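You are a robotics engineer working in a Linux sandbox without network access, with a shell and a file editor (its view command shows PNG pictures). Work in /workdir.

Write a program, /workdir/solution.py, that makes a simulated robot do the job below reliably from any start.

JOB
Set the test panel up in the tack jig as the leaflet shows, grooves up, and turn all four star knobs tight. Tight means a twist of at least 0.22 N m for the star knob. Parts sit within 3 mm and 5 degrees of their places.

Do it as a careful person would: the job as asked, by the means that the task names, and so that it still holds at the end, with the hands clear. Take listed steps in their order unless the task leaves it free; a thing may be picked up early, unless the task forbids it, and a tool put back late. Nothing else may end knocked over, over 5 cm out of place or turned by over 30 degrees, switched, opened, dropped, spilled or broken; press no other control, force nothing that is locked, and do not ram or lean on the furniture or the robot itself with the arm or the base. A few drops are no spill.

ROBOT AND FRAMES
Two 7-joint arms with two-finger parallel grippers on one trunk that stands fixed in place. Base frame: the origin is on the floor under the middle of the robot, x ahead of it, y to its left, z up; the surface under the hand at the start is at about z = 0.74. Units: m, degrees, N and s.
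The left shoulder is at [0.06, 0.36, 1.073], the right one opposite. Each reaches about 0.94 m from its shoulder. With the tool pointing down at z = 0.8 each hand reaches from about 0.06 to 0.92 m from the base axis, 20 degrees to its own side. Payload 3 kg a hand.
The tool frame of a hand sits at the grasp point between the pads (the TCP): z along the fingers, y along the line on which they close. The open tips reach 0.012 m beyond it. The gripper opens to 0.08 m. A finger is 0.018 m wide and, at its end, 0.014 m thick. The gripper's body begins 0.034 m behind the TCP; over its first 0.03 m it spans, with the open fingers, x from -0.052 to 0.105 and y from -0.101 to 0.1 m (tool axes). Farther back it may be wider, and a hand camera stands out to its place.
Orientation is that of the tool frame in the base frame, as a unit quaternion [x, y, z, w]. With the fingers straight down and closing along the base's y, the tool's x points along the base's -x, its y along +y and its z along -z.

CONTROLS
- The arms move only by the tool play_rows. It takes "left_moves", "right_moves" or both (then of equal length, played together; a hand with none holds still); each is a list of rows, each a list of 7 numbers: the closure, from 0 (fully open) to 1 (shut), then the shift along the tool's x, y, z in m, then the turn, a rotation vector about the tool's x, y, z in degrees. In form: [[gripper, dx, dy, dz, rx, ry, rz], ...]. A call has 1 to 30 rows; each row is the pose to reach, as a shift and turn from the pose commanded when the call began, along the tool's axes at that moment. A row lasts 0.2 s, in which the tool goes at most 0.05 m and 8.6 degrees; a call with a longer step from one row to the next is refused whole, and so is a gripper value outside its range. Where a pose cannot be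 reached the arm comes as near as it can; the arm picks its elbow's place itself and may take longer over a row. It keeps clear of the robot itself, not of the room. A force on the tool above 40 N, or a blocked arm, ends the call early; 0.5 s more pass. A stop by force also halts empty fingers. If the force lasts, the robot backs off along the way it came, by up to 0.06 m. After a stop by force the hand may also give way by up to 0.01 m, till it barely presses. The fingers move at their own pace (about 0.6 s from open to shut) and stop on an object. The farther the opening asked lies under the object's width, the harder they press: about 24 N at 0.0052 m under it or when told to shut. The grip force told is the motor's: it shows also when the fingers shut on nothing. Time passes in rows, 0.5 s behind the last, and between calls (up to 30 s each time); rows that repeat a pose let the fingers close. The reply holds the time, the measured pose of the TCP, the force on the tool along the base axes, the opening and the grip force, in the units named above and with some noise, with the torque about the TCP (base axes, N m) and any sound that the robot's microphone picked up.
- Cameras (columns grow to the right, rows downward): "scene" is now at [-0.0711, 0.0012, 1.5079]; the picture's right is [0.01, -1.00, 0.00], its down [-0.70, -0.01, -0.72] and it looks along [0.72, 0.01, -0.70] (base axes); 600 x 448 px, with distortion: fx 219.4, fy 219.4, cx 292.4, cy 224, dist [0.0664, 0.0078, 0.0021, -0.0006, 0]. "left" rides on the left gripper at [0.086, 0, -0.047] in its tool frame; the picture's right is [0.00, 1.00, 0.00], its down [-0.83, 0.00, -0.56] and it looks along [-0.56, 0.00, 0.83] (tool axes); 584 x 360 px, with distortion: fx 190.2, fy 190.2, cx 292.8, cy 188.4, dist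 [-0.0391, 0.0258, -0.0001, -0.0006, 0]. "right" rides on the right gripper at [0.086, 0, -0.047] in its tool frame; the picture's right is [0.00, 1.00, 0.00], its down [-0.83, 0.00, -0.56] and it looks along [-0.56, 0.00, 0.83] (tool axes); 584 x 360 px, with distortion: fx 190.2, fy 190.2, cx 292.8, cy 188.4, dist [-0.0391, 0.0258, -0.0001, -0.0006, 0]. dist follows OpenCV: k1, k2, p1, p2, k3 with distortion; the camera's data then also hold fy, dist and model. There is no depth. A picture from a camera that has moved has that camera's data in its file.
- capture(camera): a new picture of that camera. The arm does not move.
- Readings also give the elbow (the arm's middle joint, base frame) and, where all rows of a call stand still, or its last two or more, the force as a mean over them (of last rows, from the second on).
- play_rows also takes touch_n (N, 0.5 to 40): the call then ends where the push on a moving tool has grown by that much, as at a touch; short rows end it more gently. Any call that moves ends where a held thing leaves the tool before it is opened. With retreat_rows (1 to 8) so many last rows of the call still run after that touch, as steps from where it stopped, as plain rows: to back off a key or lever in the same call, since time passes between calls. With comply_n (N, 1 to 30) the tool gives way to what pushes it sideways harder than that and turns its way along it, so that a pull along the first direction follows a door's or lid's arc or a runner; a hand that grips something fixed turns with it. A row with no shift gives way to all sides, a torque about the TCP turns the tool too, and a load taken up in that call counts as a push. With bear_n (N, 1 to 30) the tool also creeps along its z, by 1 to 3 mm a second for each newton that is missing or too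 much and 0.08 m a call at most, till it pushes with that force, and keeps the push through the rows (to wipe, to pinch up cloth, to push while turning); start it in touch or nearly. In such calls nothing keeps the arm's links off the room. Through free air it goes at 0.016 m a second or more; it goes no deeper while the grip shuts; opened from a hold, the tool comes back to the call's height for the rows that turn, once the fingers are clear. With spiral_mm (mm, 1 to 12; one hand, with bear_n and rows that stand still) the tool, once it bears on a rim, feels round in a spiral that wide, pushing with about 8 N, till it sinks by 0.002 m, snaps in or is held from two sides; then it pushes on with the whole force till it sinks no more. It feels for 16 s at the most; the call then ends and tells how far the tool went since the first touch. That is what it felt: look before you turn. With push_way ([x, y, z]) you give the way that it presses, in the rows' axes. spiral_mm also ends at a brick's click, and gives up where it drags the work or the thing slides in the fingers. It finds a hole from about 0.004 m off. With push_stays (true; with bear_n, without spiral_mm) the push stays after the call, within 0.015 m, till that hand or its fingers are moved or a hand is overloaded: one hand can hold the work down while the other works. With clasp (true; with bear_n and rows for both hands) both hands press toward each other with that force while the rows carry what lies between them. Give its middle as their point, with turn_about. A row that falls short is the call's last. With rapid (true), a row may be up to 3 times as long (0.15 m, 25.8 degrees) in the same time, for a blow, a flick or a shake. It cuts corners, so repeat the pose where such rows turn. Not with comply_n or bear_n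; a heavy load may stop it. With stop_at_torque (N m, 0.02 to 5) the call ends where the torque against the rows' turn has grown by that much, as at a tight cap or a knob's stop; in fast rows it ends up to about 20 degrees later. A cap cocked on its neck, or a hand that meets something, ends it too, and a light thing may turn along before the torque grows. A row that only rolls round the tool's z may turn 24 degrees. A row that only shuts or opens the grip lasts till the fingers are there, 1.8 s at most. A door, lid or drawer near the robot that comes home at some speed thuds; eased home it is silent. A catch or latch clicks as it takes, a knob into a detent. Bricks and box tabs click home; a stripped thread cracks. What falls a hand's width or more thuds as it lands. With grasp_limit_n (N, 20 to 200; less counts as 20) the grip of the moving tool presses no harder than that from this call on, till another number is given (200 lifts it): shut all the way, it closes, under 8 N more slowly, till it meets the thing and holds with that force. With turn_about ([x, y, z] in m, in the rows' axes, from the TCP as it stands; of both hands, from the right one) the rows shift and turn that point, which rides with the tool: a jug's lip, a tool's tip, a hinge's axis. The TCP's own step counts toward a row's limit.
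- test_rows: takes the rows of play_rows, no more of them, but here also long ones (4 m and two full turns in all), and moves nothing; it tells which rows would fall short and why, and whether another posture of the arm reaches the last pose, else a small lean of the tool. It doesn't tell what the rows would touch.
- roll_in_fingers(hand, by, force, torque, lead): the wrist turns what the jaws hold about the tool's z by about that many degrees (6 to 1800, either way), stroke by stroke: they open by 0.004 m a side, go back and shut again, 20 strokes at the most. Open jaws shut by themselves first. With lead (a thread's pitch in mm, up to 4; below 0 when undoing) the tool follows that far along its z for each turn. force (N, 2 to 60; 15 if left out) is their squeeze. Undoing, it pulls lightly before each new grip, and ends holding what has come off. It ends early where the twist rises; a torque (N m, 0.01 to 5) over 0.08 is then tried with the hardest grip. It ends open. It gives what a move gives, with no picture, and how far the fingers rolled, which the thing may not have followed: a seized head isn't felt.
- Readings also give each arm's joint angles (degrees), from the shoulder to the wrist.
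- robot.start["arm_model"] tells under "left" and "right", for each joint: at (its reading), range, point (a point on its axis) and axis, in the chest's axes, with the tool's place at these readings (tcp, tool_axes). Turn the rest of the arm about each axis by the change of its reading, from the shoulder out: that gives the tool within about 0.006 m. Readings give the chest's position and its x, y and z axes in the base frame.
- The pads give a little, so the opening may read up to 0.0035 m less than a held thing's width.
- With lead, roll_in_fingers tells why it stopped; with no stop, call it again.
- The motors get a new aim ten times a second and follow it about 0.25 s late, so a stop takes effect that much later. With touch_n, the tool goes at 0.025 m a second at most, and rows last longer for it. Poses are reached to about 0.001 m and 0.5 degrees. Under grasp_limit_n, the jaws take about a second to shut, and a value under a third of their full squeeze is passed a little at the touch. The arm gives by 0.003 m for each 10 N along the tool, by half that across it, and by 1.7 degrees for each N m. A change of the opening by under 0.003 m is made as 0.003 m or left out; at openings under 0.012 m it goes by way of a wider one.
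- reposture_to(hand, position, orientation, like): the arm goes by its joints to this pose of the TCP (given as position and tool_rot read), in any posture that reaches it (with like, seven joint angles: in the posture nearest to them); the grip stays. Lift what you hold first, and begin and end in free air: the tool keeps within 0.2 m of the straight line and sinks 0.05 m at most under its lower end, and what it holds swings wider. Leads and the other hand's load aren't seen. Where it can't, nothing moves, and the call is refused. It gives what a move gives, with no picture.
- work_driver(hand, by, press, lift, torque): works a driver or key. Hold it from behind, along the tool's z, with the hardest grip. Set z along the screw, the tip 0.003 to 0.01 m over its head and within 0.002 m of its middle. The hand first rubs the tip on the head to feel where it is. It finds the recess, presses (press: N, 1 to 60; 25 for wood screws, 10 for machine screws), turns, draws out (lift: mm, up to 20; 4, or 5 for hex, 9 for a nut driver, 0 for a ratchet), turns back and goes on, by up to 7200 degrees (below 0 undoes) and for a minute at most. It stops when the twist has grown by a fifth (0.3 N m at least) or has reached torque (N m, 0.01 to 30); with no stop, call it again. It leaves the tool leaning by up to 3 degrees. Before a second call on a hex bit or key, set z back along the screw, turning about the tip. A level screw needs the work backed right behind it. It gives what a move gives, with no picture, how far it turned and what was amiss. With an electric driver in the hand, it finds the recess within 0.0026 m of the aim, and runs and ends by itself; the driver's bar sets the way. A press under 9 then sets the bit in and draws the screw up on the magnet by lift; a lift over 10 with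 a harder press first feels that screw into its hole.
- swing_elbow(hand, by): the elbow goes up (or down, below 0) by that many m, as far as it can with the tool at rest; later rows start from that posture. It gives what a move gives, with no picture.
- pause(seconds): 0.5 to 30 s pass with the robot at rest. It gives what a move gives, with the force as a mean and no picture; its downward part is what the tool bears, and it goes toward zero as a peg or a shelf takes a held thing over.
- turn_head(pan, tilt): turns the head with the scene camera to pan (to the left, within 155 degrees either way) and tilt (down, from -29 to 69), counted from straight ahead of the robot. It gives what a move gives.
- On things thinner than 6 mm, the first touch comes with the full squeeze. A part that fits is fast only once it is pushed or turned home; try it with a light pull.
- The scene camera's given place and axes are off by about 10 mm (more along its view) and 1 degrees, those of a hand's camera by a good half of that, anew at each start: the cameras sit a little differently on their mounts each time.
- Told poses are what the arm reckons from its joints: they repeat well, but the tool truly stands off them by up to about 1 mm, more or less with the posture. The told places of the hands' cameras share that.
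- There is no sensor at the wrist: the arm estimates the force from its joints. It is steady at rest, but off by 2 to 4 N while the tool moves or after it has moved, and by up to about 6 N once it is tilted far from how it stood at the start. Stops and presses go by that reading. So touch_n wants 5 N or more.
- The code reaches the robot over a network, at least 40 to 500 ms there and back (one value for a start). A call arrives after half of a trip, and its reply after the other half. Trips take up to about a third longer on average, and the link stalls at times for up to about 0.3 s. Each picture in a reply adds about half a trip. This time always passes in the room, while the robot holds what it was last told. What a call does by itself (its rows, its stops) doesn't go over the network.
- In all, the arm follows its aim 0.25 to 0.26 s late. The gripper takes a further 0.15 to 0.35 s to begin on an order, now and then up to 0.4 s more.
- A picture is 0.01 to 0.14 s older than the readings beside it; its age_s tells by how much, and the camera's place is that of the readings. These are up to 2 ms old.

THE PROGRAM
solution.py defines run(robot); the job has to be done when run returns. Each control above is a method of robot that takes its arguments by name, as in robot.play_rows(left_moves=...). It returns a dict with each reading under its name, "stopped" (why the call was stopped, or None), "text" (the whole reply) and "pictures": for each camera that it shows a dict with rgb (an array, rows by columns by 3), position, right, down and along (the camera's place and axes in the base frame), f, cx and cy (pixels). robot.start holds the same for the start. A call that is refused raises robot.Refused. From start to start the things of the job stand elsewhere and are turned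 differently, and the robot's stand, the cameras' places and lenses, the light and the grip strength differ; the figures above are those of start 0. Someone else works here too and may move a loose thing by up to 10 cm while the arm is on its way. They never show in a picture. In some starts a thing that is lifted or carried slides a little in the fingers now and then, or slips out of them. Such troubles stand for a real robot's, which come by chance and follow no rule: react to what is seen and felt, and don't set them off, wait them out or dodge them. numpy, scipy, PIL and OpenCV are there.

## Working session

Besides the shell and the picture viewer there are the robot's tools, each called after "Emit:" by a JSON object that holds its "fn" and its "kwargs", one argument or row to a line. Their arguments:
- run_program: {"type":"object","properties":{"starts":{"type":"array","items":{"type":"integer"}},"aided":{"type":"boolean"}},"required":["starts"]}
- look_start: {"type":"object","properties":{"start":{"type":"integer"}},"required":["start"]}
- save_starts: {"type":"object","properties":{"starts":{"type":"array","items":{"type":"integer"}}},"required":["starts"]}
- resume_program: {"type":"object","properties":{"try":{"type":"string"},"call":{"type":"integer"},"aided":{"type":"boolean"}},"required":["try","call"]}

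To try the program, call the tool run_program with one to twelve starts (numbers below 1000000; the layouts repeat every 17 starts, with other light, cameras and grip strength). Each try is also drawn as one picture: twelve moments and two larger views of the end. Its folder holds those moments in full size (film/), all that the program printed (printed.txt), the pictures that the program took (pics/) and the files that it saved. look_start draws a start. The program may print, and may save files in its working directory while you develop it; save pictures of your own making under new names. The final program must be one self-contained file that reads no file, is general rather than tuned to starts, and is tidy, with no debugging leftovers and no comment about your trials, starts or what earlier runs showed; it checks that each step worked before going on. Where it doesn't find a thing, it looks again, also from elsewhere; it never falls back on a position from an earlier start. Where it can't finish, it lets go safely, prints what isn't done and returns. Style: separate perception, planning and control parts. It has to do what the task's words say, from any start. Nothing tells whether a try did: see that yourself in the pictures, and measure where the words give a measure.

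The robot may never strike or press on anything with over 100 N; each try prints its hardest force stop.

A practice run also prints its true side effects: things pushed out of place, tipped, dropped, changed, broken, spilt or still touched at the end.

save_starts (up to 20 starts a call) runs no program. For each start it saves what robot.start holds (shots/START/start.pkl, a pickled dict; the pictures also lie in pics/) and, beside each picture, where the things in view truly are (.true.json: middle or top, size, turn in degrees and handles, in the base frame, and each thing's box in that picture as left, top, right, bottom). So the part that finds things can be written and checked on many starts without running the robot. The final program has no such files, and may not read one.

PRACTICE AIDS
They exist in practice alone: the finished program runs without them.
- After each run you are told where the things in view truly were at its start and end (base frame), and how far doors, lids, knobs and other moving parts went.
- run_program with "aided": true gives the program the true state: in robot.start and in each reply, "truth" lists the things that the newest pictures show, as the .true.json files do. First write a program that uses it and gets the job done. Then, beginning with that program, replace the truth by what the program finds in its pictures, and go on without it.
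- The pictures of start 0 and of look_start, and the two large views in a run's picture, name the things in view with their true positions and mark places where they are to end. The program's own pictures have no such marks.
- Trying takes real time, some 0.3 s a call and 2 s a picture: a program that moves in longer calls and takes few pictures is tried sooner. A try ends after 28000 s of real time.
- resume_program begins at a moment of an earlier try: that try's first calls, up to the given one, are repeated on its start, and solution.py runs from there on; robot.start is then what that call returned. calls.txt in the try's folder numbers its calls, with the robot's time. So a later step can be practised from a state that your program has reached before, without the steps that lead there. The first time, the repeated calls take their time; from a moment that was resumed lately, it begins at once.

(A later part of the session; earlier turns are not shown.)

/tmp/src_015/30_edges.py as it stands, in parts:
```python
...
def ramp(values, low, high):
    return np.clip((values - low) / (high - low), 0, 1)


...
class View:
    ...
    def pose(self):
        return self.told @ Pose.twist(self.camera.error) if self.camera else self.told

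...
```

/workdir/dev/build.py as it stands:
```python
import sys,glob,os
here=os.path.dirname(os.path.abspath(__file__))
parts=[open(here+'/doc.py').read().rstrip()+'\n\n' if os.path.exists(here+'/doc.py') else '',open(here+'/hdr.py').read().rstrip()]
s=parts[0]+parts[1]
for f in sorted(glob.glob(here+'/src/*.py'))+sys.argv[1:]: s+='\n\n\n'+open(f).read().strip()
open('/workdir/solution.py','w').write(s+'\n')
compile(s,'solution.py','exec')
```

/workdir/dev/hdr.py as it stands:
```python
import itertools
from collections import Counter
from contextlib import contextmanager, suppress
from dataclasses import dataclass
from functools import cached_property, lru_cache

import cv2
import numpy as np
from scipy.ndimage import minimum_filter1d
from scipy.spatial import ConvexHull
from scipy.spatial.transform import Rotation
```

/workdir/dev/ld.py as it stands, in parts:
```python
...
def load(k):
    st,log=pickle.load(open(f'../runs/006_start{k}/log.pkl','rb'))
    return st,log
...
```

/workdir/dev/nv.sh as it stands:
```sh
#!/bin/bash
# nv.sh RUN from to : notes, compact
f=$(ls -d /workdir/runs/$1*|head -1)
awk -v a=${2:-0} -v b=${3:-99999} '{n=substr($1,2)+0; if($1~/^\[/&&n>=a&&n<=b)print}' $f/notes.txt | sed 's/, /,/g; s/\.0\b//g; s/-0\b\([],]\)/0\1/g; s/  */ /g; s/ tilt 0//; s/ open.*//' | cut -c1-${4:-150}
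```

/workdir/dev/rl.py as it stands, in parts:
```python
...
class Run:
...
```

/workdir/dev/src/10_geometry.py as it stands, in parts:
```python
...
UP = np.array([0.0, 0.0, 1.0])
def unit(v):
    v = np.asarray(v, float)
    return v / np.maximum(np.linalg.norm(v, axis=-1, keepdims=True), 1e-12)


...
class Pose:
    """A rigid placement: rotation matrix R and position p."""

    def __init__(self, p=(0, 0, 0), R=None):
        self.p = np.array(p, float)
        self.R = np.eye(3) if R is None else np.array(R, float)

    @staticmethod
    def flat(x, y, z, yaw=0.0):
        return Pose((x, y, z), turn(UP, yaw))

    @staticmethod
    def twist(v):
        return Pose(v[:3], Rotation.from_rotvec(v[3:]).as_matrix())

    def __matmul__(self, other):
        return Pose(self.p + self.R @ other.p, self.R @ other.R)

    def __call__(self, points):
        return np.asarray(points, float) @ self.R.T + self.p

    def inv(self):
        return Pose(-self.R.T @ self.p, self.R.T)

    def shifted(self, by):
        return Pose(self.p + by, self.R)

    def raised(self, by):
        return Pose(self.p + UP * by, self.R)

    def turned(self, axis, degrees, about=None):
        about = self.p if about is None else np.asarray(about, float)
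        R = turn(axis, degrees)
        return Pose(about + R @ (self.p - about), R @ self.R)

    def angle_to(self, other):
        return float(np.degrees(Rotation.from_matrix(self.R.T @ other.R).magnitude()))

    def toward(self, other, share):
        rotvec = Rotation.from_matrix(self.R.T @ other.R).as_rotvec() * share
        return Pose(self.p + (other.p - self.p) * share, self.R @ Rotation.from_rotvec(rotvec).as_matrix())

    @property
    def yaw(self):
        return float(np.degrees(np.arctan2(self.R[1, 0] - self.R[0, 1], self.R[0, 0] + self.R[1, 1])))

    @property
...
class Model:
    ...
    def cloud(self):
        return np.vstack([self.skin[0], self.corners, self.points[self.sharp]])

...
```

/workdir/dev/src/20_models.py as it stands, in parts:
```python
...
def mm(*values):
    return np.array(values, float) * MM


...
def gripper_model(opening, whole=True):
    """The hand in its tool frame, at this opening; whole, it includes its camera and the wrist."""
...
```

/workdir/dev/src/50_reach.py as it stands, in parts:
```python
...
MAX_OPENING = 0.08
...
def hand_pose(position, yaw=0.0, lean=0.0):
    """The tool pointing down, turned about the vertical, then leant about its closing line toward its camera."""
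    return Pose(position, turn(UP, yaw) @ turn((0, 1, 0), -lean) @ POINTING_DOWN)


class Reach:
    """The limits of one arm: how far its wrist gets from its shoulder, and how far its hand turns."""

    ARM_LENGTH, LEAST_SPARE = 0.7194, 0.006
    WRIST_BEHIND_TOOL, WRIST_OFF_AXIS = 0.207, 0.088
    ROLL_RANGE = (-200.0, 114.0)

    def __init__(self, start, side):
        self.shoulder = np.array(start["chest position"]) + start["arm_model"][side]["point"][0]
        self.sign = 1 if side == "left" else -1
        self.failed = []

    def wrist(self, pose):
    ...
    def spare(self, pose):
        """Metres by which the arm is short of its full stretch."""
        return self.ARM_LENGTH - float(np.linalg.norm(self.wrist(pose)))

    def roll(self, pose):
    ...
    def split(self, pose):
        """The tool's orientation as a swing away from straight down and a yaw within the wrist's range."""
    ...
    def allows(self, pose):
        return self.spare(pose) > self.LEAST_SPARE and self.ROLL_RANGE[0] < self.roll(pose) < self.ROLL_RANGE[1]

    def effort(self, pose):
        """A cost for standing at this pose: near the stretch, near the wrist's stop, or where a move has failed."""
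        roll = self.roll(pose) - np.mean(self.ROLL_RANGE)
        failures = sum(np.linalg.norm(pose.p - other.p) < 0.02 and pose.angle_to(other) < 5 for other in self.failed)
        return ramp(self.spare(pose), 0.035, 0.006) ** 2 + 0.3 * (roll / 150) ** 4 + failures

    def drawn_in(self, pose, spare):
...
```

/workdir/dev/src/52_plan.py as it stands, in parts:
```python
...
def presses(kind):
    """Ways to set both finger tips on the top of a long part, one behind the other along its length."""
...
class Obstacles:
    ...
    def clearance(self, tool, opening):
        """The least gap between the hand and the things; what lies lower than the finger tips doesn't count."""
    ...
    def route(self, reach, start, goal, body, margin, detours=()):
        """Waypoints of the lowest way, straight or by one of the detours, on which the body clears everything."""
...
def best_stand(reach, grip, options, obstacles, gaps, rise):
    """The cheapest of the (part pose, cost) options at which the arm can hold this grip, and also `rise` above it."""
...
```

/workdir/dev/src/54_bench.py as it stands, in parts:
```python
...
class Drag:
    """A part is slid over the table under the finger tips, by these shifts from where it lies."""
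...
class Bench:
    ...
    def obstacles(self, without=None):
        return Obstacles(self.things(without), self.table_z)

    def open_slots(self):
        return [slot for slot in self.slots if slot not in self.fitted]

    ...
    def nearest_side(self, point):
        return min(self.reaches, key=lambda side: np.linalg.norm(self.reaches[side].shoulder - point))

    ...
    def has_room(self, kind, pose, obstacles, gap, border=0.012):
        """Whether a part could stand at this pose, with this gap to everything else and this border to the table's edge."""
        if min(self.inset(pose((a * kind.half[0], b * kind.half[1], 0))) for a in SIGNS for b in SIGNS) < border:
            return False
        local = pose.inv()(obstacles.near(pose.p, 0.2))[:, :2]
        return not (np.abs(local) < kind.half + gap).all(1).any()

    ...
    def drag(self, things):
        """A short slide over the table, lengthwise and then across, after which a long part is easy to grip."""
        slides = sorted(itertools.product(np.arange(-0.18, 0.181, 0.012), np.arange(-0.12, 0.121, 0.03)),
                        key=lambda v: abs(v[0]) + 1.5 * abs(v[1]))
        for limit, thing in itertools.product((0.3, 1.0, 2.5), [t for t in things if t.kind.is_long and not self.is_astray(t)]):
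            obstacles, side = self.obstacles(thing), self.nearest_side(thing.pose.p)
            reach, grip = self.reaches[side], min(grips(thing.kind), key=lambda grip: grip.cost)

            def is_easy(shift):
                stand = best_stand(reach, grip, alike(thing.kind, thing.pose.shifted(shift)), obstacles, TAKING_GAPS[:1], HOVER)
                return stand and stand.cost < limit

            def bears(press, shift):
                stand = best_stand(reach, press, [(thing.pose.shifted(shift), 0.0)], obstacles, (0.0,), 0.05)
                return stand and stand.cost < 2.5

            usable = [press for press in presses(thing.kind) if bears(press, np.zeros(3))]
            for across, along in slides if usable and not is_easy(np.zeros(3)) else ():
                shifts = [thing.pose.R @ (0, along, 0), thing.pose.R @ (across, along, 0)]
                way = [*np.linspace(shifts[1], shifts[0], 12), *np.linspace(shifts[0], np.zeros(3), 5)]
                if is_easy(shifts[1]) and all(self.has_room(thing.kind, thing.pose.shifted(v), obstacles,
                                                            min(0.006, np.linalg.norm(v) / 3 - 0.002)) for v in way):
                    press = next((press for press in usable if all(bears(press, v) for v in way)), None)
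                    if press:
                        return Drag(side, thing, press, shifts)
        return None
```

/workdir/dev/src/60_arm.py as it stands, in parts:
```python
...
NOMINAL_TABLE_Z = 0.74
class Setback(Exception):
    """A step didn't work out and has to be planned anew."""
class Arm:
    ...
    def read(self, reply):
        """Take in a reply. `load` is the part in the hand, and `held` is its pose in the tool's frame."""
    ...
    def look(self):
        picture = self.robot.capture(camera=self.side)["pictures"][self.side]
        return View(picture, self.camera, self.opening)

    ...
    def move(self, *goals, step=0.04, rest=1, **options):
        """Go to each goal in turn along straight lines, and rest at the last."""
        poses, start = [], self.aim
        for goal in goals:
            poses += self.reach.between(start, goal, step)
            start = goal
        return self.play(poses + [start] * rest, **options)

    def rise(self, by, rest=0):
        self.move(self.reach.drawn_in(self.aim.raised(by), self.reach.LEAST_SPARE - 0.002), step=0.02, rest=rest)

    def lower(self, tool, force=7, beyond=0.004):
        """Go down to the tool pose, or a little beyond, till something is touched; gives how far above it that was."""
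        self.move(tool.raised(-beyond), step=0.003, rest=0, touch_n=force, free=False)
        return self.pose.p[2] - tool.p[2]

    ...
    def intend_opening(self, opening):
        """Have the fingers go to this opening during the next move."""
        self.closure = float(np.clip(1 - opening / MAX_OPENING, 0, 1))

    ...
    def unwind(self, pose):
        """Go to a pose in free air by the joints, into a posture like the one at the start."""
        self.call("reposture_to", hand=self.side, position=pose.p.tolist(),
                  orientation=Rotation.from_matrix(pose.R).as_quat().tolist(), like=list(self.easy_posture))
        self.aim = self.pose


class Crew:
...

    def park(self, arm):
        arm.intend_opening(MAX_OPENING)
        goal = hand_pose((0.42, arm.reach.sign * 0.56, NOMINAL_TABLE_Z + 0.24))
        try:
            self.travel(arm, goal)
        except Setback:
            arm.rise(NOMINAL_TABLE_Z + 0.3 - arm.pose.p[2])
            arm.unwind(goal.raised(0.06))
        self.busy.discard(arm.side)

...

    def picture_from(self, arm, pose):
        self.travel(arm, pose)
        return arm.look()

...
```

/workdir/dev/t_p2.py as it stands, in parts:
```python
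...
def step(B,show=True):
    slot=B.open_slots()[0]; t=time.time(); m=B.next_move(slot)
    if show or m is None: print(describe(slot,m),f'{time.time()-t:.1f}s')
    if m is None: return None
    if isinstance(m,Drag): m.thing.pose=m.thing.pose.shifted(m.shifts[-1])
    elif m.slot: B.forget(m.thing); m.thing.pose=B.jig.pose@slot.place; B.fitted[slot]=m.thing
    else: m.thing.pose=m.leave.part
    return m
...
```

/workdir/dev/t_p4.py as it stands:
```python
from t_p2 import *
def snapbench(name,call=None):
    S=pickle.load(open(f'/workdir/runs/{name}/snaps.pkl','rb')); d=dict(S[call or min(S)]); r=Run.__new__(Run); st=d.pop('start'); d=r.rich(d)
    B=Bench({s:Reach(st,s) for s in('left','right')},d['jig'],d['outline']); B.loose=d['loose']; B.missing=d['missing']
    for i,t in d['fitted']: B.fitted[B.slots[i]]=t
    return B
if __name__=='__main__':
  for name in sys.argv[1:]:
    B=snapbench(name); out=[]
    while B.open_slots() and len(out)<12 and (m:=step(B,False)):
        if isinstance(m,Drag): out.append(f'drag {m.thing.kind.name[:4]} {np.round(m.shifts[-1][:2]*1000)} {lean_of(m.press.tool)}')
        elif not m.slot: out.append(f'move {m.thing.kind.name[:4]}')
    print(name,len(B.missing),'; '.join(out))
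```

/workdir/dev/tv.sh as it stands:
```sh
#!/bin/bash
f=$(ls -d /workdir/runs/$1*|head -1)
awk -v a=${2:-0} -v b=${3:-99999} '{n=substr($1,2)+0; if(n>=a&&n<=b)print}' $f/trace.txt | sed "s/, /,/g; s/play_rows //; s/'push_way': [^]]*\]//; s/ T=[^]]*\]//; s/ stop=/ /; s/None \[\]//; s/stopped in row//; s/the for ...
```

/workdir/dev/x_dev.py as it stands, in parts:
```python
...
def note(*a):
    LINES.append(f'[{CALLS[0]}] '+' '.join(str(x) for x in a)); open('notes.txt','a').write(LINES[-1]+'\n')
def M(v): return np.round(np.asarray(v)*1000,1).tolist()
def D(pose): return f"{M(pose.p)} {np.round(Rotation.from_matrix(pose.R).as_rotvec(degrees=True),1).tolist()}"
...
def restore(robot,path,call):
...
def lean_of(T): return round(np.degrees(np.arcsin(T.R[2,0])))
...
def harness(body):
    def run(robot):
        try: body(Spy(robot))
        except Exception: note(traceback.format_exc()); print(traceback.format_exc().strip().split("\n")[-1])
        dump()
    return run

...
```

```bash
cd /workdir/dev; ls /workdir/runs | tail -15; cat x_exp.py; cat t_k2.py
```

```text
016_start25
016_start26
017_start17
017_start18
017_start19
018_start27
018_start28
018_start29
018_start30
018_start31
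018_start32
018_start33
018_start35
018_start38
019_start30
def body(robot):
    print(robot.start['left_joint angles'], robot.start['left_position'])
    J=restore(robot,'/workdir/runs/018_start30/snaps.pkl',193); arm=J.crew.arms['left']
    poses=J.scout.bench.viewpoints('left',arm.pose.p)
    print([round(arm.reach.roll(p)) for p in poses], arm.reach.roll(arm.pose))
    for goal in poses[1:3]:
        ps=arm.reach.between(arm.aim,goal)
        steps=[arm.aim.inv()@p for p in ps]
        rows=[[0,*s.p.tolist(),*Rotation.from_matrix(s.R).as_rotvec(degrees=True).tolist()] for s in steps]
        r=robot.test_rows(left_moves=rows); print({k:v for k,v in r.items() if k!='pictures'})
    r=arm.call('play_rows',left_moves=rows); print(r['text'])
    arm.aim=arm.pose
    try:
        r=arm.call('reposture_to',hand='left',position=arm.pose.p.tolist(),orientation=Rotation.from_matrix(arm.pose.R).as_quat().tolist(),like=list(arm.easy_posture)); print(r['text'])
    except Setback as e: print(e)
    arm.aim=arm.pose
    for goal in poses:
        print(arm.move(goal)); print(robot.pause(seconds=0.5)['left_joint angles'])
run=harness(body)
from t_p4 import *
from t_k1 import joints
for call in (129,155,173,193):
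    B=snapbench('018_start30',call); S=pickle.load(open('/workdir/runs/018_start30/snaps.pkl','rb'))[call]
    for s in B.reaches: B.reaches[s].failed=[Pose(x[1],x[2]) for x in S['failed'][s]]
    t=time.time(); m=B.next_move(B.open_slots()[0]); print(describe(None,m),round(time.time()-t)); r=B.reaches[m.side]
    for st in (m.take,m.leave): print('  ',np.round(joints(r,st.tool)),round(r.roll(st.tool)),st.tool.R[:,2].round(2))
```

```bash
cd /workdir/dev; python t_k1.py | head -12; python t_k2.py
```

```text
0 355 old [ 6. 15. 31.] new [ 6. 15. 31.] j6min 26.0
5 424 old [ 6. 17. 32.] new [ 5. 16. 31.] j6min 16.0
15 283 old [  8.  35. 155.] new [  6.  35. 157.] j6min 3.0
25 44 old [ 9. 21. 26.] new [ 5. 11. 22.] j6min 5.0
35 5 old [27. 53. 63.] new [27. 76. 89.] j6min 7.0
45 8 old [18. 50. 79.] new [19. 43. 43.] j6min 11.0
[[  27.   13.    1.    0.   86. -141.  -16.  -16.   -0.   54.]
 [  27.   28.    0.    0.   74. -137.  -15.  -15.    0.   59.]
 [  27.   61.    1.   20.  130. -150.  -30.  -30.   -0.    7.]
 [  27.   92.    1.   10.   82. -141.  -19.  -18.   -5.   35.]
 [  27.   98.    1.   10.   84. -142.  -18.  -17.   -5.   39.]
 [  27.  122.    0.   10.   69. -137.  -15.  -14.    6.   42.]
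MOVE run-off tab right 3.6 [563.1, -226.7, 752.3] tilt 90>15 lean -20>55 w 30.0 to [794.5, -430.2, 742.7] 1
   [   4.   50. -185.] -187 [-0.31 -0.14 -0.94]
   [-164.   15.   13.] 14 [ 0.82 -0.   -0.57]
MOVE run-off tab left 2.9 [563.3, -227.0, 752.3] tilt 90>15 lean -20>55 w 30.0 to [615.6, 320.0, 742.7] 1
   [-26.  49.  94.] 92 [ 0.31  0.14 -0.94]
   [-128.   42.  -18.] -54 [ 0.71  0.41 -0.57]
MOVE run-off tab left 3.4 [624.3, 310.1, 752.3] tilt 90>90 lean -30>45 w 37.0 to [615.7, 338.5, 757.2] 2
   [  82.   21. -122.] -83 [ 0.32 -0.38 -0.87]
   [-172.   22.   -4.] -18 [ 0.71 -0.   -0.71]
MOVE run-off tab left 3.0 [610.1, 320.0, 754.3] tilt 90>15 lean -20>55 w 26.0 to [615.6, 320.0, 743.2] 1
   [-38.  34. 130.] 113 [ 0.    0.34 -0.94]
   [-128.   42.  -18.] -54 [ 0.71  0.41 -0.57]
```

```bash
cd /workdir/dev; python - <<'E'
import re
p='src/50_reach.py'; s=open(p).read()
s=s.replace('''    """The limits of one arm: how far its wrist gets from its shoulder, and how far its hand turns."""

    ARM_LENGTH, LEAST_SPARE = 0.7194, 0.006
''','''    """The limits of one arm: how far its wrist gets from its shoulder, and how far its hand turns and bends."""

    UPPER_ARM, FOREARM, FOREARM_SKEW = 0.3266, 0.3928, 12.1
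    LEAST_SPARE, LEAST_DIP = 0.006, -0.05
''')
s=s.replace('''        return self.ARM_LENGTH - float(np.linalg.norm(self.wrist(pose)))
''','''        return self.UPPER_ARM + self.FOREARM - float(np.linalg.norm(self.wrist(pose)))

    def dip(self, pose):
        """The sine of the angle by which the tool points below the forearm's line; above it the wrist would flip over."""
        wrist = self.wrist(pose)
        length = np.linalg.norm(wrist)
        corner = np.arccos(np.clip((length ** 2 + self.FOREARM ** 2 - self.UPPER_ARM ** 2) / (2 * length * self.FOREARM), -1, 1))
        slope = np.arcsin(wrist[2] / length) - corner - np.radians(self.FOREARM_SKEW)
        return float(pose.R[:, 2] @ (unit(wrist * (1, 1, 0)) * np.sin(slope) - UP * np.cos(slope)))
''')
s=s.replace('''        return self.spare(pose) > self.LEAST_SPARE and self.ROLL_RANGE[0] < self.roll(pose) < self.ROLL_RANGE[1]
''','''        low, high = self.ROLL_RANGE
        return self.spare(pose) > self.LEAST_SPARE and low < self.roll(pose) < high and self.dip(pose) > self.LEAST_DIP
''')
s=s.replace('''        """A cost for standing at this pose: near the stretch, near the wrist's stop, or where a move has failed."""
        roll = self.roll(pose) - np.mean(self.ROLL_RANGE)
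        failures = sum(np.linalg.norm(pose.p - other.p) < 0.02 and pose.angle_to(other) < 5 for other in self.failed)
        return ramp(self.spare(pose), 0.035, 0.006) ** 2 + 0.3 * (roll / 150) ** 4 + failures
''','''        """A cost for standing at this pose: near the stretch, near the wrist's limits, or near where a move has failed."""
        roll, leaning = self.roll(pose) - np.mean(self.ROLL_RANGE), 1 - pose.R[2, 2] ** 2
        offsets = [max(np.linalg.norm(pose.p - other.p) / 0.03, pose.angle_to(other) / 6) for other in self.failed]
        return (ramp(self.spare(pose), 0.035, 0.006) ** 2 + (0.3 + 2 * leaning) * (roll / 150) ** 4
                + ramp(self.dip(pose), 0.25, self.LEAST_DIP) + ramp(np.array(offsets), 2.5, 0.5).sum())
''')
open(p,'w').write(s)
p='src/60_arm.py'; s=open(p).read()
a=s.index('    def park(self, arm):'); b=s.index('    def picture_from')
s=s[:a]+'''    @staticmethod
    def waiting_pose(arm):
        return hand_pose((0.42, arm.reach.sign * 0.56, NOMINAL_TABLE_Z + 0.24))

    def park(self, arm):
        arm.intend_opening(MAX_OPENING)
        self.travel(arm, self.waiting_pose(arm))
        self.busy.discard(arm.side)

    def travel(self, arm, goal):
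        """Up, over whatever lies in the way, and down to the goal. A load is carried low and gently."""
        for attempt in range(2 if arm.load else 3):
            if attempt == 2:
                arm.rise(max(NOMINAL_TABLE_Z + 0.27 - arm.pose.p[2], 0.01), rest=2)
                arm.unwind(self.waiting_pose(arm).raised(0.04))
            if arm.move(*self.way(arm, goal, 0.02 * (attempt > 0)), goal, step=0.025 if arm.load else 0.04, rest=2):
                return
            note('  SHORT', arm.stopped, M(goal.p - arm.pose.p), round(goal.angle_to(arm.pose)))
        arm.reach.failed.append(goal)
        raise Setback(f"the {arm.side} arm didn't get where it was to go")

    def way(self, arm, goal, extra):
        """Waypoints that keep the hand and its load clear of all that is known, and well clear while something is missing."""
        if not self.bench:
            return []
        body = gripper_model(round(arm.opening, 2)).cloud[::3]
        if arm.load:
            body = np.vstack([body, arm.held(arm.load.kind.model.cloud[::2])])
        margin = extra + (0.012 if arm.load else 0.055 if self.bench.missing else 0.02)
        return self.bench.obstacles(arm.load).route(arm.reach, arm.aim, goal, body, margin, self.bench.detours if arm.load else ())

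'''+s[b:]
open(p,'w').write(s)
E
grep -n ARM_LENGTH src/*.py *.py; python t_k2.py; python t_p4.py 016_start{17..26} 018_start{27..33}; python t_p3.py 1 "run-off tab,stop pin,star knob" 18
```

```text
MOVE run-off tab right 4.1 [563.1, -226.7, 752.3] tilt 90>15 lean -20>55 w 30.0 to [689.5, -460.1, 742.7] 2
   [   4.   50. -185.] -187 [-0.31 -0.14 -0.94]
   [-51.  76.  38.] 47 [ 0.    0.82 -0.57]
MOVE run-off tab left 3.1 [563.3, -227.0, 752.3] tilt 90>15 lean -20>55 w 30.0 to [615.6, 290.0, 742.7] 1
   [-26.  49.  94.] 92 [ 0.31  0.14 -0.94]
   [-55.  70. -30.] -45 [ 0.    0.82 -0.57]
MOVE run-off tab left 6.3 [624.3, 310.1, 752.3] tilt 90>90 lean -25>50 w 37.0 to [651.7, 514.0, 757.2] 2
   [  69.   18. -108.] -75 [ 0.27 -0.32 -0.91]
   [-27.  97. -29.] -29 [-0.66  0.38 -0.64]
MOVE run-off tab left 2.9 [610.1, 320.0, 754.3] tilt 90>15 lean 35>-40 w 26.0 to [691.0, 529.9, 743.2] 1
   [-49.  48. -38.] -55 [ 0.01  0.57 -0.82]
   [  60.   47. -130.] -114 [ 0.32 -0.56 -0.77]
016_start17 0 drag back [-24.   0.] 0; drag sill [-81.  21.] -24; move clam; drag clam [-89. -70.] 35
016_start18 0 drag back [-24.   0.] 0; drag sill [-94.  22.] -24; move stop; move clam; drag clam [-71. -13.] 24
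NO MOVE the far sill plank 2.6s
016_start19 0 
016_start20 0 drag back [-24.  -0.] 0; drag sill [-89.   1.] 30; move stop; move clam; drag clam [-83. -13.] 24
016_start21 0 drag back [-24.   0.] 0; drag sill [-94.  89.] 30; move stop; move clam; drag clam [-60.  -1.] 24
016_start22 0 drag sill [-59.  -9.] 24; move stop; move clam; drag clam [ -82. -107.] 35
016_start23 0 drag back [-24.   2.] 0; drag sill [-72.  -3.] 24; move stop; move clam; drag clam [-93. -24.] 30
016_start24 0 drag sill [-110.   23.] 35; move clam; drag clam [-67. -85.] 30
016_start25 0 drag sill [-108.   30.] 35; move stop; move clam; drag clam [-90. -45.] 30
NO MOVE the near clamp bar 2.3s
016_start26 0 drag sill [-93.  24.] 24; move stop; move clam
018_start27 0 drag sill [-84.  -9.] 24; move stop; move clam; drag clam [ -88. -126.] 30
018_start28 0 drag sill [-102.   36.] -24; move stop; move clam; drag clam [-85. -26.] 30
018_start29 0 drag sill [-84.   1.] 24; move stop; move clam; drag clam [ -72. -100.] 30
018_start30 0 drag sill [-93. -22.] 30; move stop; move clam; drag clam [-83. -80.] 24
NO MOVE the near clamp bar 1.9s
018_start31 0 drag sill [-70.  16.] -24; move stop; move clam
018_start32 0 drag back [-24.   2.] 0; drag sill [-112.   43.] -30; move clam; drag clam [-71. -14.] 24
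018_start33 0 drag sill [-92. -27.] 30; move clam; drag clam [-81. -38.] 24
 tab [0.6  0.27] z0 tilt 180 l 3.1 >105 lean -25>50 w26 to [0.7  0.45] | l 2.3 >0 lean -35>55 w26 to [0.66 0.47] 2s
 pin [0.57 0.14] z0 tilt 90 l 0.7 >90 lean 0>0 w51 to [0.7  0.34] | l 4.5 >0 lean 50>-40 w22 to [0.69 0.32] 2s
knob [0.66 0.16] z20 tilt 90 l 2.9 >0 lean -35>55 w40 to [0.69 0.32] 1s
 tab [ 0.6  -0.09] z0 tilt 90 l 4.3 >15 lean -20>55 w26 to [0.66 0.47] 2s
 pin [0.84 0.28] z0 tilt 90 l 1.1 >90 lean -18>0 w51 to [0.68 0.3 ] | l 3.9 >0 lean 50>-40 w22 to [0.69 0.32] 2s
knob [ 0.72 -0.17] z-0 tilt 53 r 2.5 >15 lean 7>45 w40 to [ 0.73 -0.43] 2s
 tab [ 0.62 -0.3 ] z0 tilt 90 r 3.7 >15 lean -20>55 w30 to [ 0.58 -0.1 ] 1s
 pin [0.56 0.07] z0 tilt 180 l 2.6 >105 lean 55>-20 w22 to [0.68 0.34] | l 4.3 >0 lean 45>-45 w22 to [0.69 0.32] 1s
knob [ 0.64 -0.21] z-0 tilt 53 r 1.6 >0 lean -13>40 w40 to [ 0.73 -0.43] 1s
 tab [ 0.82 -0.08] z20 tilt 90 r 4.6 >90 lean -35>40 w37 to [ 0.59 -0.02] | l 2.6 >15 lean 40>-35 w26 to [0.69 0.47] 8s
 pin [0.57 0.09] z0 tilt 90 r 3.8 >0 lean 50>-40 w22 to [ 0.72 -0.43] 0s
knob [ 0.8  -0.24] z0 tilt 180 r 4.2 >105 lean -20>55 w18 to [ 0.79 -0.41] | r 2.6 >15 lean -30>45 w40 to [ 0.73 -0.43] 2s
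 tab [ 0.56 -0.18] z0 tilt 90 l 3.3 >15 lean -20>55 w30 to [0.69 0.47] 1s
 pin [0.59 0.06] z0 tilt 90 l 0.7 >90 lean 0>0 w51 to [0.68 0.3 ] | l 3.9 >0 lean 50>-40 w22 to [0.69 0.32] 2s
knob [0.62 0.3 ] z-0 tilt 53 l 1.2 >0 lean -28>25 w40 to [0.69 0.32] 0s
 tab [ 0.63 -0.3 ] z0 tilt 180 r 3.7 >105 lean 40>-35 w26 to [ 0.78 -0.42] | r 3.0 >15 lean 35>-40 w26 to [ 0.81 -0.46] 5s
 pin [0.73 0.28] z0 tilt 90 l 5.2 >0 lean -35>55 w22 to [0.69 0.32] 0s
knob [ 0.62 -0.26] z0 tilt 90 l 4.0 >15 lean -30>45 w40 to [0.69 0.32] 2s
```

```bash
cd /workdir/dev; cat > t_k3.py <<'E'
from t_p4 import *
for name in sys.argv[1:]:
    B=snapbench(name)
    while B.open_slots() and (m:=step(B,False)): pass
    slot=B.open_slots()[0]
    for t in [t for t in B.loose if t.kind is slot.kind]:
        reach=B.reaches[B.nearest_side(t.pose.p)]; ob=B.obstacles(t); print(name,D(t.pose))
        for pr in presses(t.kind):
            T=t.pose@pr.tool
            if reach.spare(T)>0.006:
                st=best_stand(reach,pr,[(t.pose,0.)],ob,(0.,),0.05)
                print('  lean',lean_of(T),T.R[:,2].round(2),'spare',M(reach.spare(T)),'roll',round(reach.roll(T)),'dip',round(reach.dip(T),2),'eff',round(reach.effort(T),2),'clear',M(ob.clearance(T,0.06)),st and round(st.cost,2))
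E
python t_k3.py 016_start19 016_start26 018_start31
```

```text
NO MOVE the far sill plank 2.7s
016_start19 [932.8, 276.4, 740.0] [0.0, 0.0, 0.0]
  lean 40 [ 0.64  0.   -0.77] spare 7.1 roll -159 dip 0.28 eff 1.33 clear 49.0 1.33
  lean 44 [ 0.69  0.   -0.72] spare 10.8 roll -148 dip 0.16 eff 1.3 clear 49.0 1.3
NO MOVE the near clamp bar 2.3s
016_start26 [912.5, -148.6, 740.4] [0.0, 0.0, 170.0]
  lean 40 [ 0.63 -0.11 -0.77] spare 7.5 roll -112 dip 0.29 eff 0.95 clear 5.8 0.96
  lean 44 [ 0.68 -0.12 -0.72] spare 11.4 roll -101 dip 0.18 eff 0.91 clear 2.4 1.97
NO MOVE the near clamp bar 1.8s
018_start31 [928.3, -216.3, 739.7] [0.0, 0.0, 8.6]
  lean 40 [ 0.64  0.1  -0.77] spare 10.1 roll -177 dip 0.21 eff 1.56 clear 49.0 1.56
  lean 44 [ 0.69  0.1  -0.72] spare 13.1 roll -174 dip 0.1 eff 1.79 clear 49.0 1.79
```

```bash
cd /workdir/dev; python - <<'E'
p='src/54_bench.py'; s=open(p).read()
a=s.index('            def bears(press, shift):')
s=s[:a]+'''            def bears(press, shift):
                stand = best_stand(reach, press, [(thing.pose.shifted(shift), 0.0)], obstacles, (0.0,), 0.05)
                return stand and stand.cost < 2.5

            usable = [press for press in presses(thing.kind) if bears(press, np.zeros(3))]
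            for across, along in slides if usable and not is_easy(np.zeros(3)) else ():
                corner, end = thing.pose.R @ (0, along, 0), thing.pose.R @ (across, along, 0)
                way = [*np.linspace(np.zeros(3), corner, 5), *np.linspace(corner, end, 12)]
                if is_easy(end) and all(self.has_room(thing.kind, thing.pose.shifted(v), obstacles,
                                                      min(0.006, np.linalg.norm(v) / 3 - 0.002)) for v in way[::-1]):
                    borne = {press: list(itertools.takewhile(lambda v: bears(press, v), way)) for press in usable}
                    press = max(usable, key=lambda press: len(borne[press]))
                    if len(borne[press]) == len(way) or len(borne[press]) > 5 and np.linalg.norm(borne[press][-1] - corner) > 0.025:
                        return Drag(side, thing, press, [corner, borne[press][-1]])
        return None
'''
s=s.replace('"""A short slide over the table, lengthwise and then across, after which a long part is easy to grip."""','"""A short slide over the table, lengthwise and then across, toward where a long part is easy to grip."""')
open(p,'w').write(s)
E
time python t_p4.py 016_start{17..26} 018_start{27..33} 018_start35 018_start38
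```

```text
016_start17 0 drag back [-24.   0.] 0; drag sill [-81.  21.] -24; move clam; drag clam [-84. -39.] 35
016_start18 0 drag back [-24.   0.] 0; drag sill [-94.  22.] -24; move stop; move clam; drag clam [-71. -13.] 24
016_start19 0 drag sill [-76.  -0.] 40; drag sill [-48.  -0.] 12; move stop; move clam; drag clam [-35.  31.] 24
016_start20 0 drag back [-24.  -0.] 0; drag sill [-89.   1.] 30; move stop; move clam; drag clam [-83. -13.] 24
016_start21 0 drag back [-24.   0.] 0; drag sill [-94.  89.] 30; move stop; move clam; drag clam [-60.  -1.] 24
016_start22 0 drag sill [-59.  -9.] 24; move stop; move clam; drag clam [ -82. -107.] 35
016_start23 0 drag back [-24.   2.] 0; drag sill [-72.  -3.] 24; move stop; move clam; drag clam [-93. -24.] 30
016_start24 0 drag sill [-110.   23.] 35; move clam; drag clam [-67. -85.] 30
016_start25 0 drag sill [-108.   30.] 35; move stop; move clam; drag clam [-90. -45.] 30
016_start26 0 drag sill [-93.  24.] 24; move stop; move clam; drag clam [-59. -81.] 40
018_start27 0 drag sill [-84.  -9.] 24; move stop; move clam; drag clam [ -88. -126.] 30
018_start28 0 drag sill [-102.   36.] -24; move stop; move clam; drag clam [-85. -26.] 30
018_start29 0 drag sill [-84.   1.] 24; move stop; move clam; drag clam [ -72. -100.] 30
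018_start30 0 drag sill [-93. -22.] 30; move stop; move clam; drag clam [-83. -80.] 24
018_start31 0 drag sill [-70.  16.] -24; move stop; move clam; drag clam [-47. -38.] 40; drag clam [-46. -98.] 24
018_start32 0 drag back [-24.   2.] 0; drag sill [-112.   43.] -30; move clam; drag clam [-71. -14.] 24
018_start33 0 drag sill [-92. -27.] 30; move clam; drag clam [-81. -38.] 24
018_start35 0 drag back [-24.   0.] 0; drag sill [-105.   23.] -30; move stop; move clam; drag clam [-71. -13.] 24
018_start38 0 drag back [-24.   0.] 0; drag sill [-94.  89.] 30; move stop; move clam; drag clam [-60.  -1.] 24
real	4m13.212s
user	4m12.332s
sys	0m0.679s
```

```bash
cd /workdir/dev; ./nv.sh 018_start27 150 290 130
```

```text
[153] slide [-1. -0.4 0. 0. ] 0.19
[153] held [-0.1,-0.5,0] [0,0,0] true [-0.7,0.3,-0.4] yaw -0.2
[155] lower [0.1,-0.5,-0.6] [-0.7 -1.1 2.9]
[158] sits the middle plank 1 0.56 [0.9,-0.4,0] [0,0,-0.1] true [1,0,0] yaw 0
[158] FIT the near sill plank left 0 [14,0.6,37.4] lean 10 t=355
[160] sight 0.65 [0.5,0.1,0] [0,0,0] true [-0.2,-0.5,0.1] yaw 0
[168] slide [-1. -0.8 0. 0. ] 0.1
[168] held [-0.6,-0.6,-0.1] [0,0,0] true [-0.7,0.1,0] yaw -0.1
[170] lower [0.1,-0.3,-0.7] [-1. -0.7 -0.1]
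[172] slide [0.2,-0.2,-0.6] [-0.5 -0.9 -3. ]
[175] sits the near sill plank 1 0.79 [-1.5,0,0] [0,0,0.3] true [1.5,0,0] yaw 0
[175] DRAG sill plank [898.3,307.2,739.9] [-83.5,-9.2,0] lean 24 t=389
[177] sight 0.74 [-0.7,0.3,0] [0,0,0] true [0.4,0.6,0.1] yaw -0.3
[182] dragged 0.74 [-5.1,0.2,0] [0,0,-0.1]
[182] FIT the far sill plank left 1.3 [14,1.4,38.5] lean 22 t=405
[185] sight 0.65 [1.1,-0.3,0] [0,0,0.1] true [-0.6,-0.1,0.1] yaw -0.3
[192] slide [-1. -0.4 2. 0. ] 0.17
[192] held [-1.5,-0.4,-0.6] [0,0,0] true [-0.6,-0.8,0.2] yaw -0.2
[194] lower [-0.3,0.1,10.2] [ 0.6 -0.1 -0.6]
[195] firm [0.9,-0.2,10.3] [ 1.1 -0.3 -2.8]
[198] lower [-0.2,0.2,10.2] [ 1. 0.9 -1.1]
[199] firm [-0.1,-0.2,10.2] [ 0.7 -0.1 -1.8]
[202] lower [0,0.1,10.5] [ 1. -0.1 -1.7]
[203] firm [0.6,0.1,10.3] [ 0.5 1.4 -0.5]
[206] lower [-0.2,0.2,10.4] [ 0.8 -1.6 -2.2]
[207] firm [-0.7,0,10.4] [ 1.5 0.1 -1.9]
[210] lower [1,0.4,10.2] [ 1.6 0.2 -1.5]
[211] firm [0.5,0.3,10.3] [ 1.6 -0.2 -1.8]
[214] lower [0.1,0.5,9.6] [ 0.5 -0.6 -2.5]
[215] firm [0,0.7,9.5] [ 0.7 0. -1.6]
[218] lower [0.3,0,10.8] [ 0.7 -0.8 -2.7]
[219] firm [-0.2,-0.2,10.8] [ 1.7 -0.3 -0.8]
[222] slide [ 0. -0.4 -1. 9. ] 0.29
[222] held [1.2,-0.2,0.8] [0,9,0] true [-0.4,1.7,0.6] yaw 0.2 tilt 7
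[223] set down -0.3
[226] SETBACK the far sill plank doesn't go in
[234] search sill plank [691.2,378.3,758.9] at [690.9,380.1,758.9] 0 0.59 true [0.1,-0.1,0.1] yaw 0.1
[234] FIT the far sill plank left 1.4 [14,1,38] lean 16 t=515
[237] sight 0.65 [0.5,-0.1,0] [0,0,0.1] true [-0.4,-0.1,0.1] yaw 0.1
[243] slide [-1. -0.4 -3. 0. ] 0.19
[243] held [2.2,-0.5,0.6] [0,0,0] true [-0.3,2.7,0.2] yaw -0.4
[245] lower [0.1,0.1,10.8] [ 1. -1. -0.1]
[246] firm [1,-0.2,10.8] [ 0.5 -0.8 -1. ]
[249] lower [-0.5,0,10.8] [-0.5 -0.6 -2.9]
[250] firm [0.6,-0.6,10.7] [ 0.9 0.5 -2.9]
[253] lower [0.1,0.1,10.7] [ 0.8 0.6 -1.9]
[254] firm [0,0.3,10.6] [-0.3 0.2 -1.5]
[257] lower [-0.4,0.1,10.8] [ 1.6 0. -1.1]
[258] firm [0.6,-0.7,10.7] [ 1. -0.4 -2.5]
[261] lower [-0.9,0.2,10.8] [ 1.3 0.6 -1.4]
[262] firm [0,-0.1,10.5] [ 0.7 -0.3 -1.2]
[265] lower [-0.3,0.3,10.9] [ 1.6 0. -1.3]
[266] firm [0.1,0.2,10.8] [ 0.6 -0.4 -2.3]
[269] lower [-0.2,-0.3,10.5] [ 1.4 1.2 -1.7]
[270] firm [0,0.2,10.6] [ 0.3 -1. -0.5]
[273] SETBACK the far sill plank doesn't go in
[281] search sill plank [688.3,379.9,773.2] at [694,372.3,758.9] 0 0.57 true [0,-0.3,0.1] yaw 0.3
[281] FIT the far sill plank left 1.5 [14,1.8,38.8] lean 28 t=625
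[284] sight 0.67 [0.7,0.3,0] [0,0,0] true [-0.7,-0.6,0.1] yaw 0.3
```

```bash
cd /workdir/dev; cat > t_tr.py <<'E'
# t_tr.py RUN names from to : truth of these things relative to the jig
from rl import *
import sys
r=Run(sys.argv[1]); names=sys.argv[2].split(','); last=None
for f,n,a,k,res,t in r.log:
    if int(sys.argv[3])<=n<=int(sys.argv[4]) and t and n!=last:
        last=n; print(n,' | '.join(f"{x['name'][:6]} {M(np.array(x['centre'])-(.755,.05,.76))} y{x['yaw']} t{x['tilt']}" for x in t if any(w in x['name'] for w in names) and np.linalg.norm(np.array(x['centre'])-(.755,.05,.76))<float(sys.argv[5] if len(sys.argv)>5 else .2)))
E
python t_tr.py 018_start27 plank 150 310; ./tv.sh 018_start27 168 175;./tv.sh 018_start27 192 195; ./nv.sh 018_start27 290 305
```

```text
150 
153 middle [-1.0, 1.0, 56.0] y-90.0 t0
158 middle [1.0, 0.0, 26.0] y-90.0 t0
160 middle [1.0, 0.0, 26.0] y-90.0 t0
164 middle [1.0, 0.0, 26.0] y-90.0 t0
168 sill p [-49.0, 1.0, 63.0] y90.0 t0 | middle [1.0, 0.0, 26.0] y-90.0 t0
175 sill p [-46.0, 0.0, 34.0] y90.0 t0 | middle [1.0, 0.0, 26.0] y-90.0 t0
177 sill p [-46.0, 0.0, 34.0] y90.0 t0 | middle [1.0, 0.0, 26.0] y-90.0 t0
182 sill p [-46.0, 0.0, 34.0] y90.0 t0 | middle [1.0, 0.0, 26.0] y-90.0 t0
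185 sill p [-46.0, 0.0, 34.0] y90.0 t0 | middle [1.0, 0.0, 26.0] y-90.0 t0
189 sill p [-46.0, 0.0, 34.0] y90.0 t0 | middle [1.0, 0.0, 26.0] y-90.0 t0
192 sill p [49.0, 0.0, 64.0] y-90.0 t0 | sill p [-46.0, 0.0, 34.0] y90.0 t0 | middle [1.0, 0.0, 26.0] y-90.0 t0
222 sill p [-46.0, 0.0, 34.0] y91.0 t0 | middle [1.0, 0.0, 26.0] y-89.0 t0
234 sill p [-46.0, 0.0, 34.0] y91.0 t0 | middle [1.0, 0.0, 26.0] y-89.0 t0
237 sill p [-46.0, 0.0, 34.0] y91.0 t0 | middle [1.0, 0.0, 26.0] y-89.0 t0
243 sill p [50.0, 0.0, 63.0] y-90.0 t0 | sill p [-46.0, 0.0, 34.0] y91.0 t0 | middle [1.0, 0.0, 26.0] y-89.0 t0
281 sill p [-47.0, 0.0, 34.0] y90.0 t0 | middle [0.0, 0.0, 26.0] y-90.0 t0
284 sill p [-47.0, 0.0, 34.0] y90.0 t0 | middle [0.0, 0.0, 26.0] y-90.0 t0
291 sill p [49.0, 0.0, 63.0] y-90.0 t0 | sill p [-47.0, 0.0, 34.0] y90.0 t0 | middle [0.0, 0.0, 26.0] y-90.0 t0
298 sill p [47.0, -1.0, 34.0] y-90.0 t0 | sill p [-48.0, 0.0, 34.0] y90.0 t0 | middle [-1.0, 0.0, 26.0] y-90.0 t0
301 sill p [47.0, -1.0, 34.0] y-90.0 t0 | sill p [-48.0, 0.0, 34.0] y90.0 t0 | middle [-1.0, 0.0, 26.0] y-90.0 t0
307 sill p [47.0, -1.0, 34.0] y-90.0 t0 | sill p [-48.0, 0.0, 34.0] y90.0 t0 | middle [-1.0, 0.0, 26.0] y-90.0 t0
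[169] t=377.8 left n=2 p=[692.8,49.5,836.2] F=[-0.1,-0.5,-1.9] open=0.0218 grip=34.7 j4=82.6 j7=-50.8 
[170] t=381.1 left n=12 {'touch_n': 7} p=[693.2,49.5,810.8] F=[-1.0,-0.7,-0.1] open=0.0218 grip=33.8 j4=82.3 j7=-50.3  12 (left): touch
[171] t=383.6 left n=9 p=[694.6,49.8,811.9] F=[0.2,-0.6,-4.2] open=0.0218 grip=34.1 j4=81.8 j7=-50.0 
[172] t=385.3 left n=4 {'touch_n': 7} p=[694.8,49.6,810.9] F=[-0.5,-0.9,-3.0] open=0.0218 grip=33.9 j4=81.8 j7=-50.0  4 (left): touch
[173] t=386.5 left n=2 p=[694.9,49.6,810.9] F=[-1.3,-0.7,0.6] open=0.0269 grip=0.1 j4=81.2 j7=-50.4 
[174] t=388.8 left n=8 p=[694.2,49.9,870.9] F=[0.5,-0.5,-0.9] open=0.0269 grip=0.1 j4=82.1 j7=-51.5 
[193] t=432.6 left n=5 p=[818.2,50.5,838.4] F=[0.8,-0.7,-3.4] open=0.0218 grip=33.7 j4=47.0 j7=95.7 
[194] t=435.1 left n=12 {'touch_n': 7} p=[817.8,51.0,823.6] F=[0.6,-0.1,-0.6] open=0.0218 grip=34.2 j4=45.4 j7=95.6  9 (left): touch
[195] t=436.9 left n=7 {'touch_n': 14} p=[819.0,50.7,823.7] F=[1.1,-0.3,-2.8] open=0.0218 grip=34.6 j4=44.2 j7=95.9  6 (left): touch
[291] slide [-1. -0.8 1. 0. ] 0.17
[291] held [-1,-0.7,-0.5] [0,0,0] true [-0.6,-0.3,-0.3] yaw -0.3
[293] lower [0.3,0,-0.4] [ 0.4 0.6 -1.1]
[295] slide [-0.1,0.2,-0.2] [ 1.6 -0.2 -2.3]
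[298] sits the far sill plank 1 0.61 [0.3,-1,0] [0,0,0.3] true [-0.5,-1,0] yaw 0
[298] MOVE stop pin right 0 [770.8,-145.4,769.4]>0 lean 8>8 w 22 to [585.1,50,739.9] t=672
[301] sight 0.6 [-0.3,-0.6,0] [0,0,-0.1] true [-0.2,-0.1,0.6] yaw -3.9
```

```bash
cd /workdir/dev; sed -n 190,200p /workdir/runs/018_start27/calls.txt | cut -c1-150; cat > x_exp.py <<'E'
def body(robot):
    J=restore(robot,'/workdir/runs/018_start27/snaps.pkl',182); CALLS[0]=195; L=J.crew.arms['left']; R=J.crew.arms['right']
    L.closure=1.0
    def show(tag):
        L.look(); print(tag,M(L.pose.p),L.force,L.torque,[(x['name'][:4],M(np.array(x['centre'])-(.755,.05,.76)),x['yaw'],x['tilt']) for x in TRUTH[0] if ('plank' in x['name'] or 'tab' in x['name'])])
    show('at')
    base=L.aim
    for dx,dy in ((1.5,0),(3,0),(4.5,0),(6,0)):
        T=base.shifted(mm(dx,dy,0))
        L.move(L.aim.raised(0.004),free=False); L.move(T.raised(0.004)); s=L.lower(T.raised(-0.0105)); show(f'{dx} {dy} short {M(s)}')
        if s<0.003: break
run=harness(body)
E
python build.py x_dev.py x_exp.py
```

```text
190 424.4 s play_rows
191 430.1 s play_rows
192 430.3 s capture
193 432.6 s play_rows
194 435.1 s play_rows
195 436.9 s play_rows
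196 438.6 s play_rows
197 439.7 s play_rows
198 442.1 s play_rows
199 443.9 s play_rows
200 445.6 s play_rows
```

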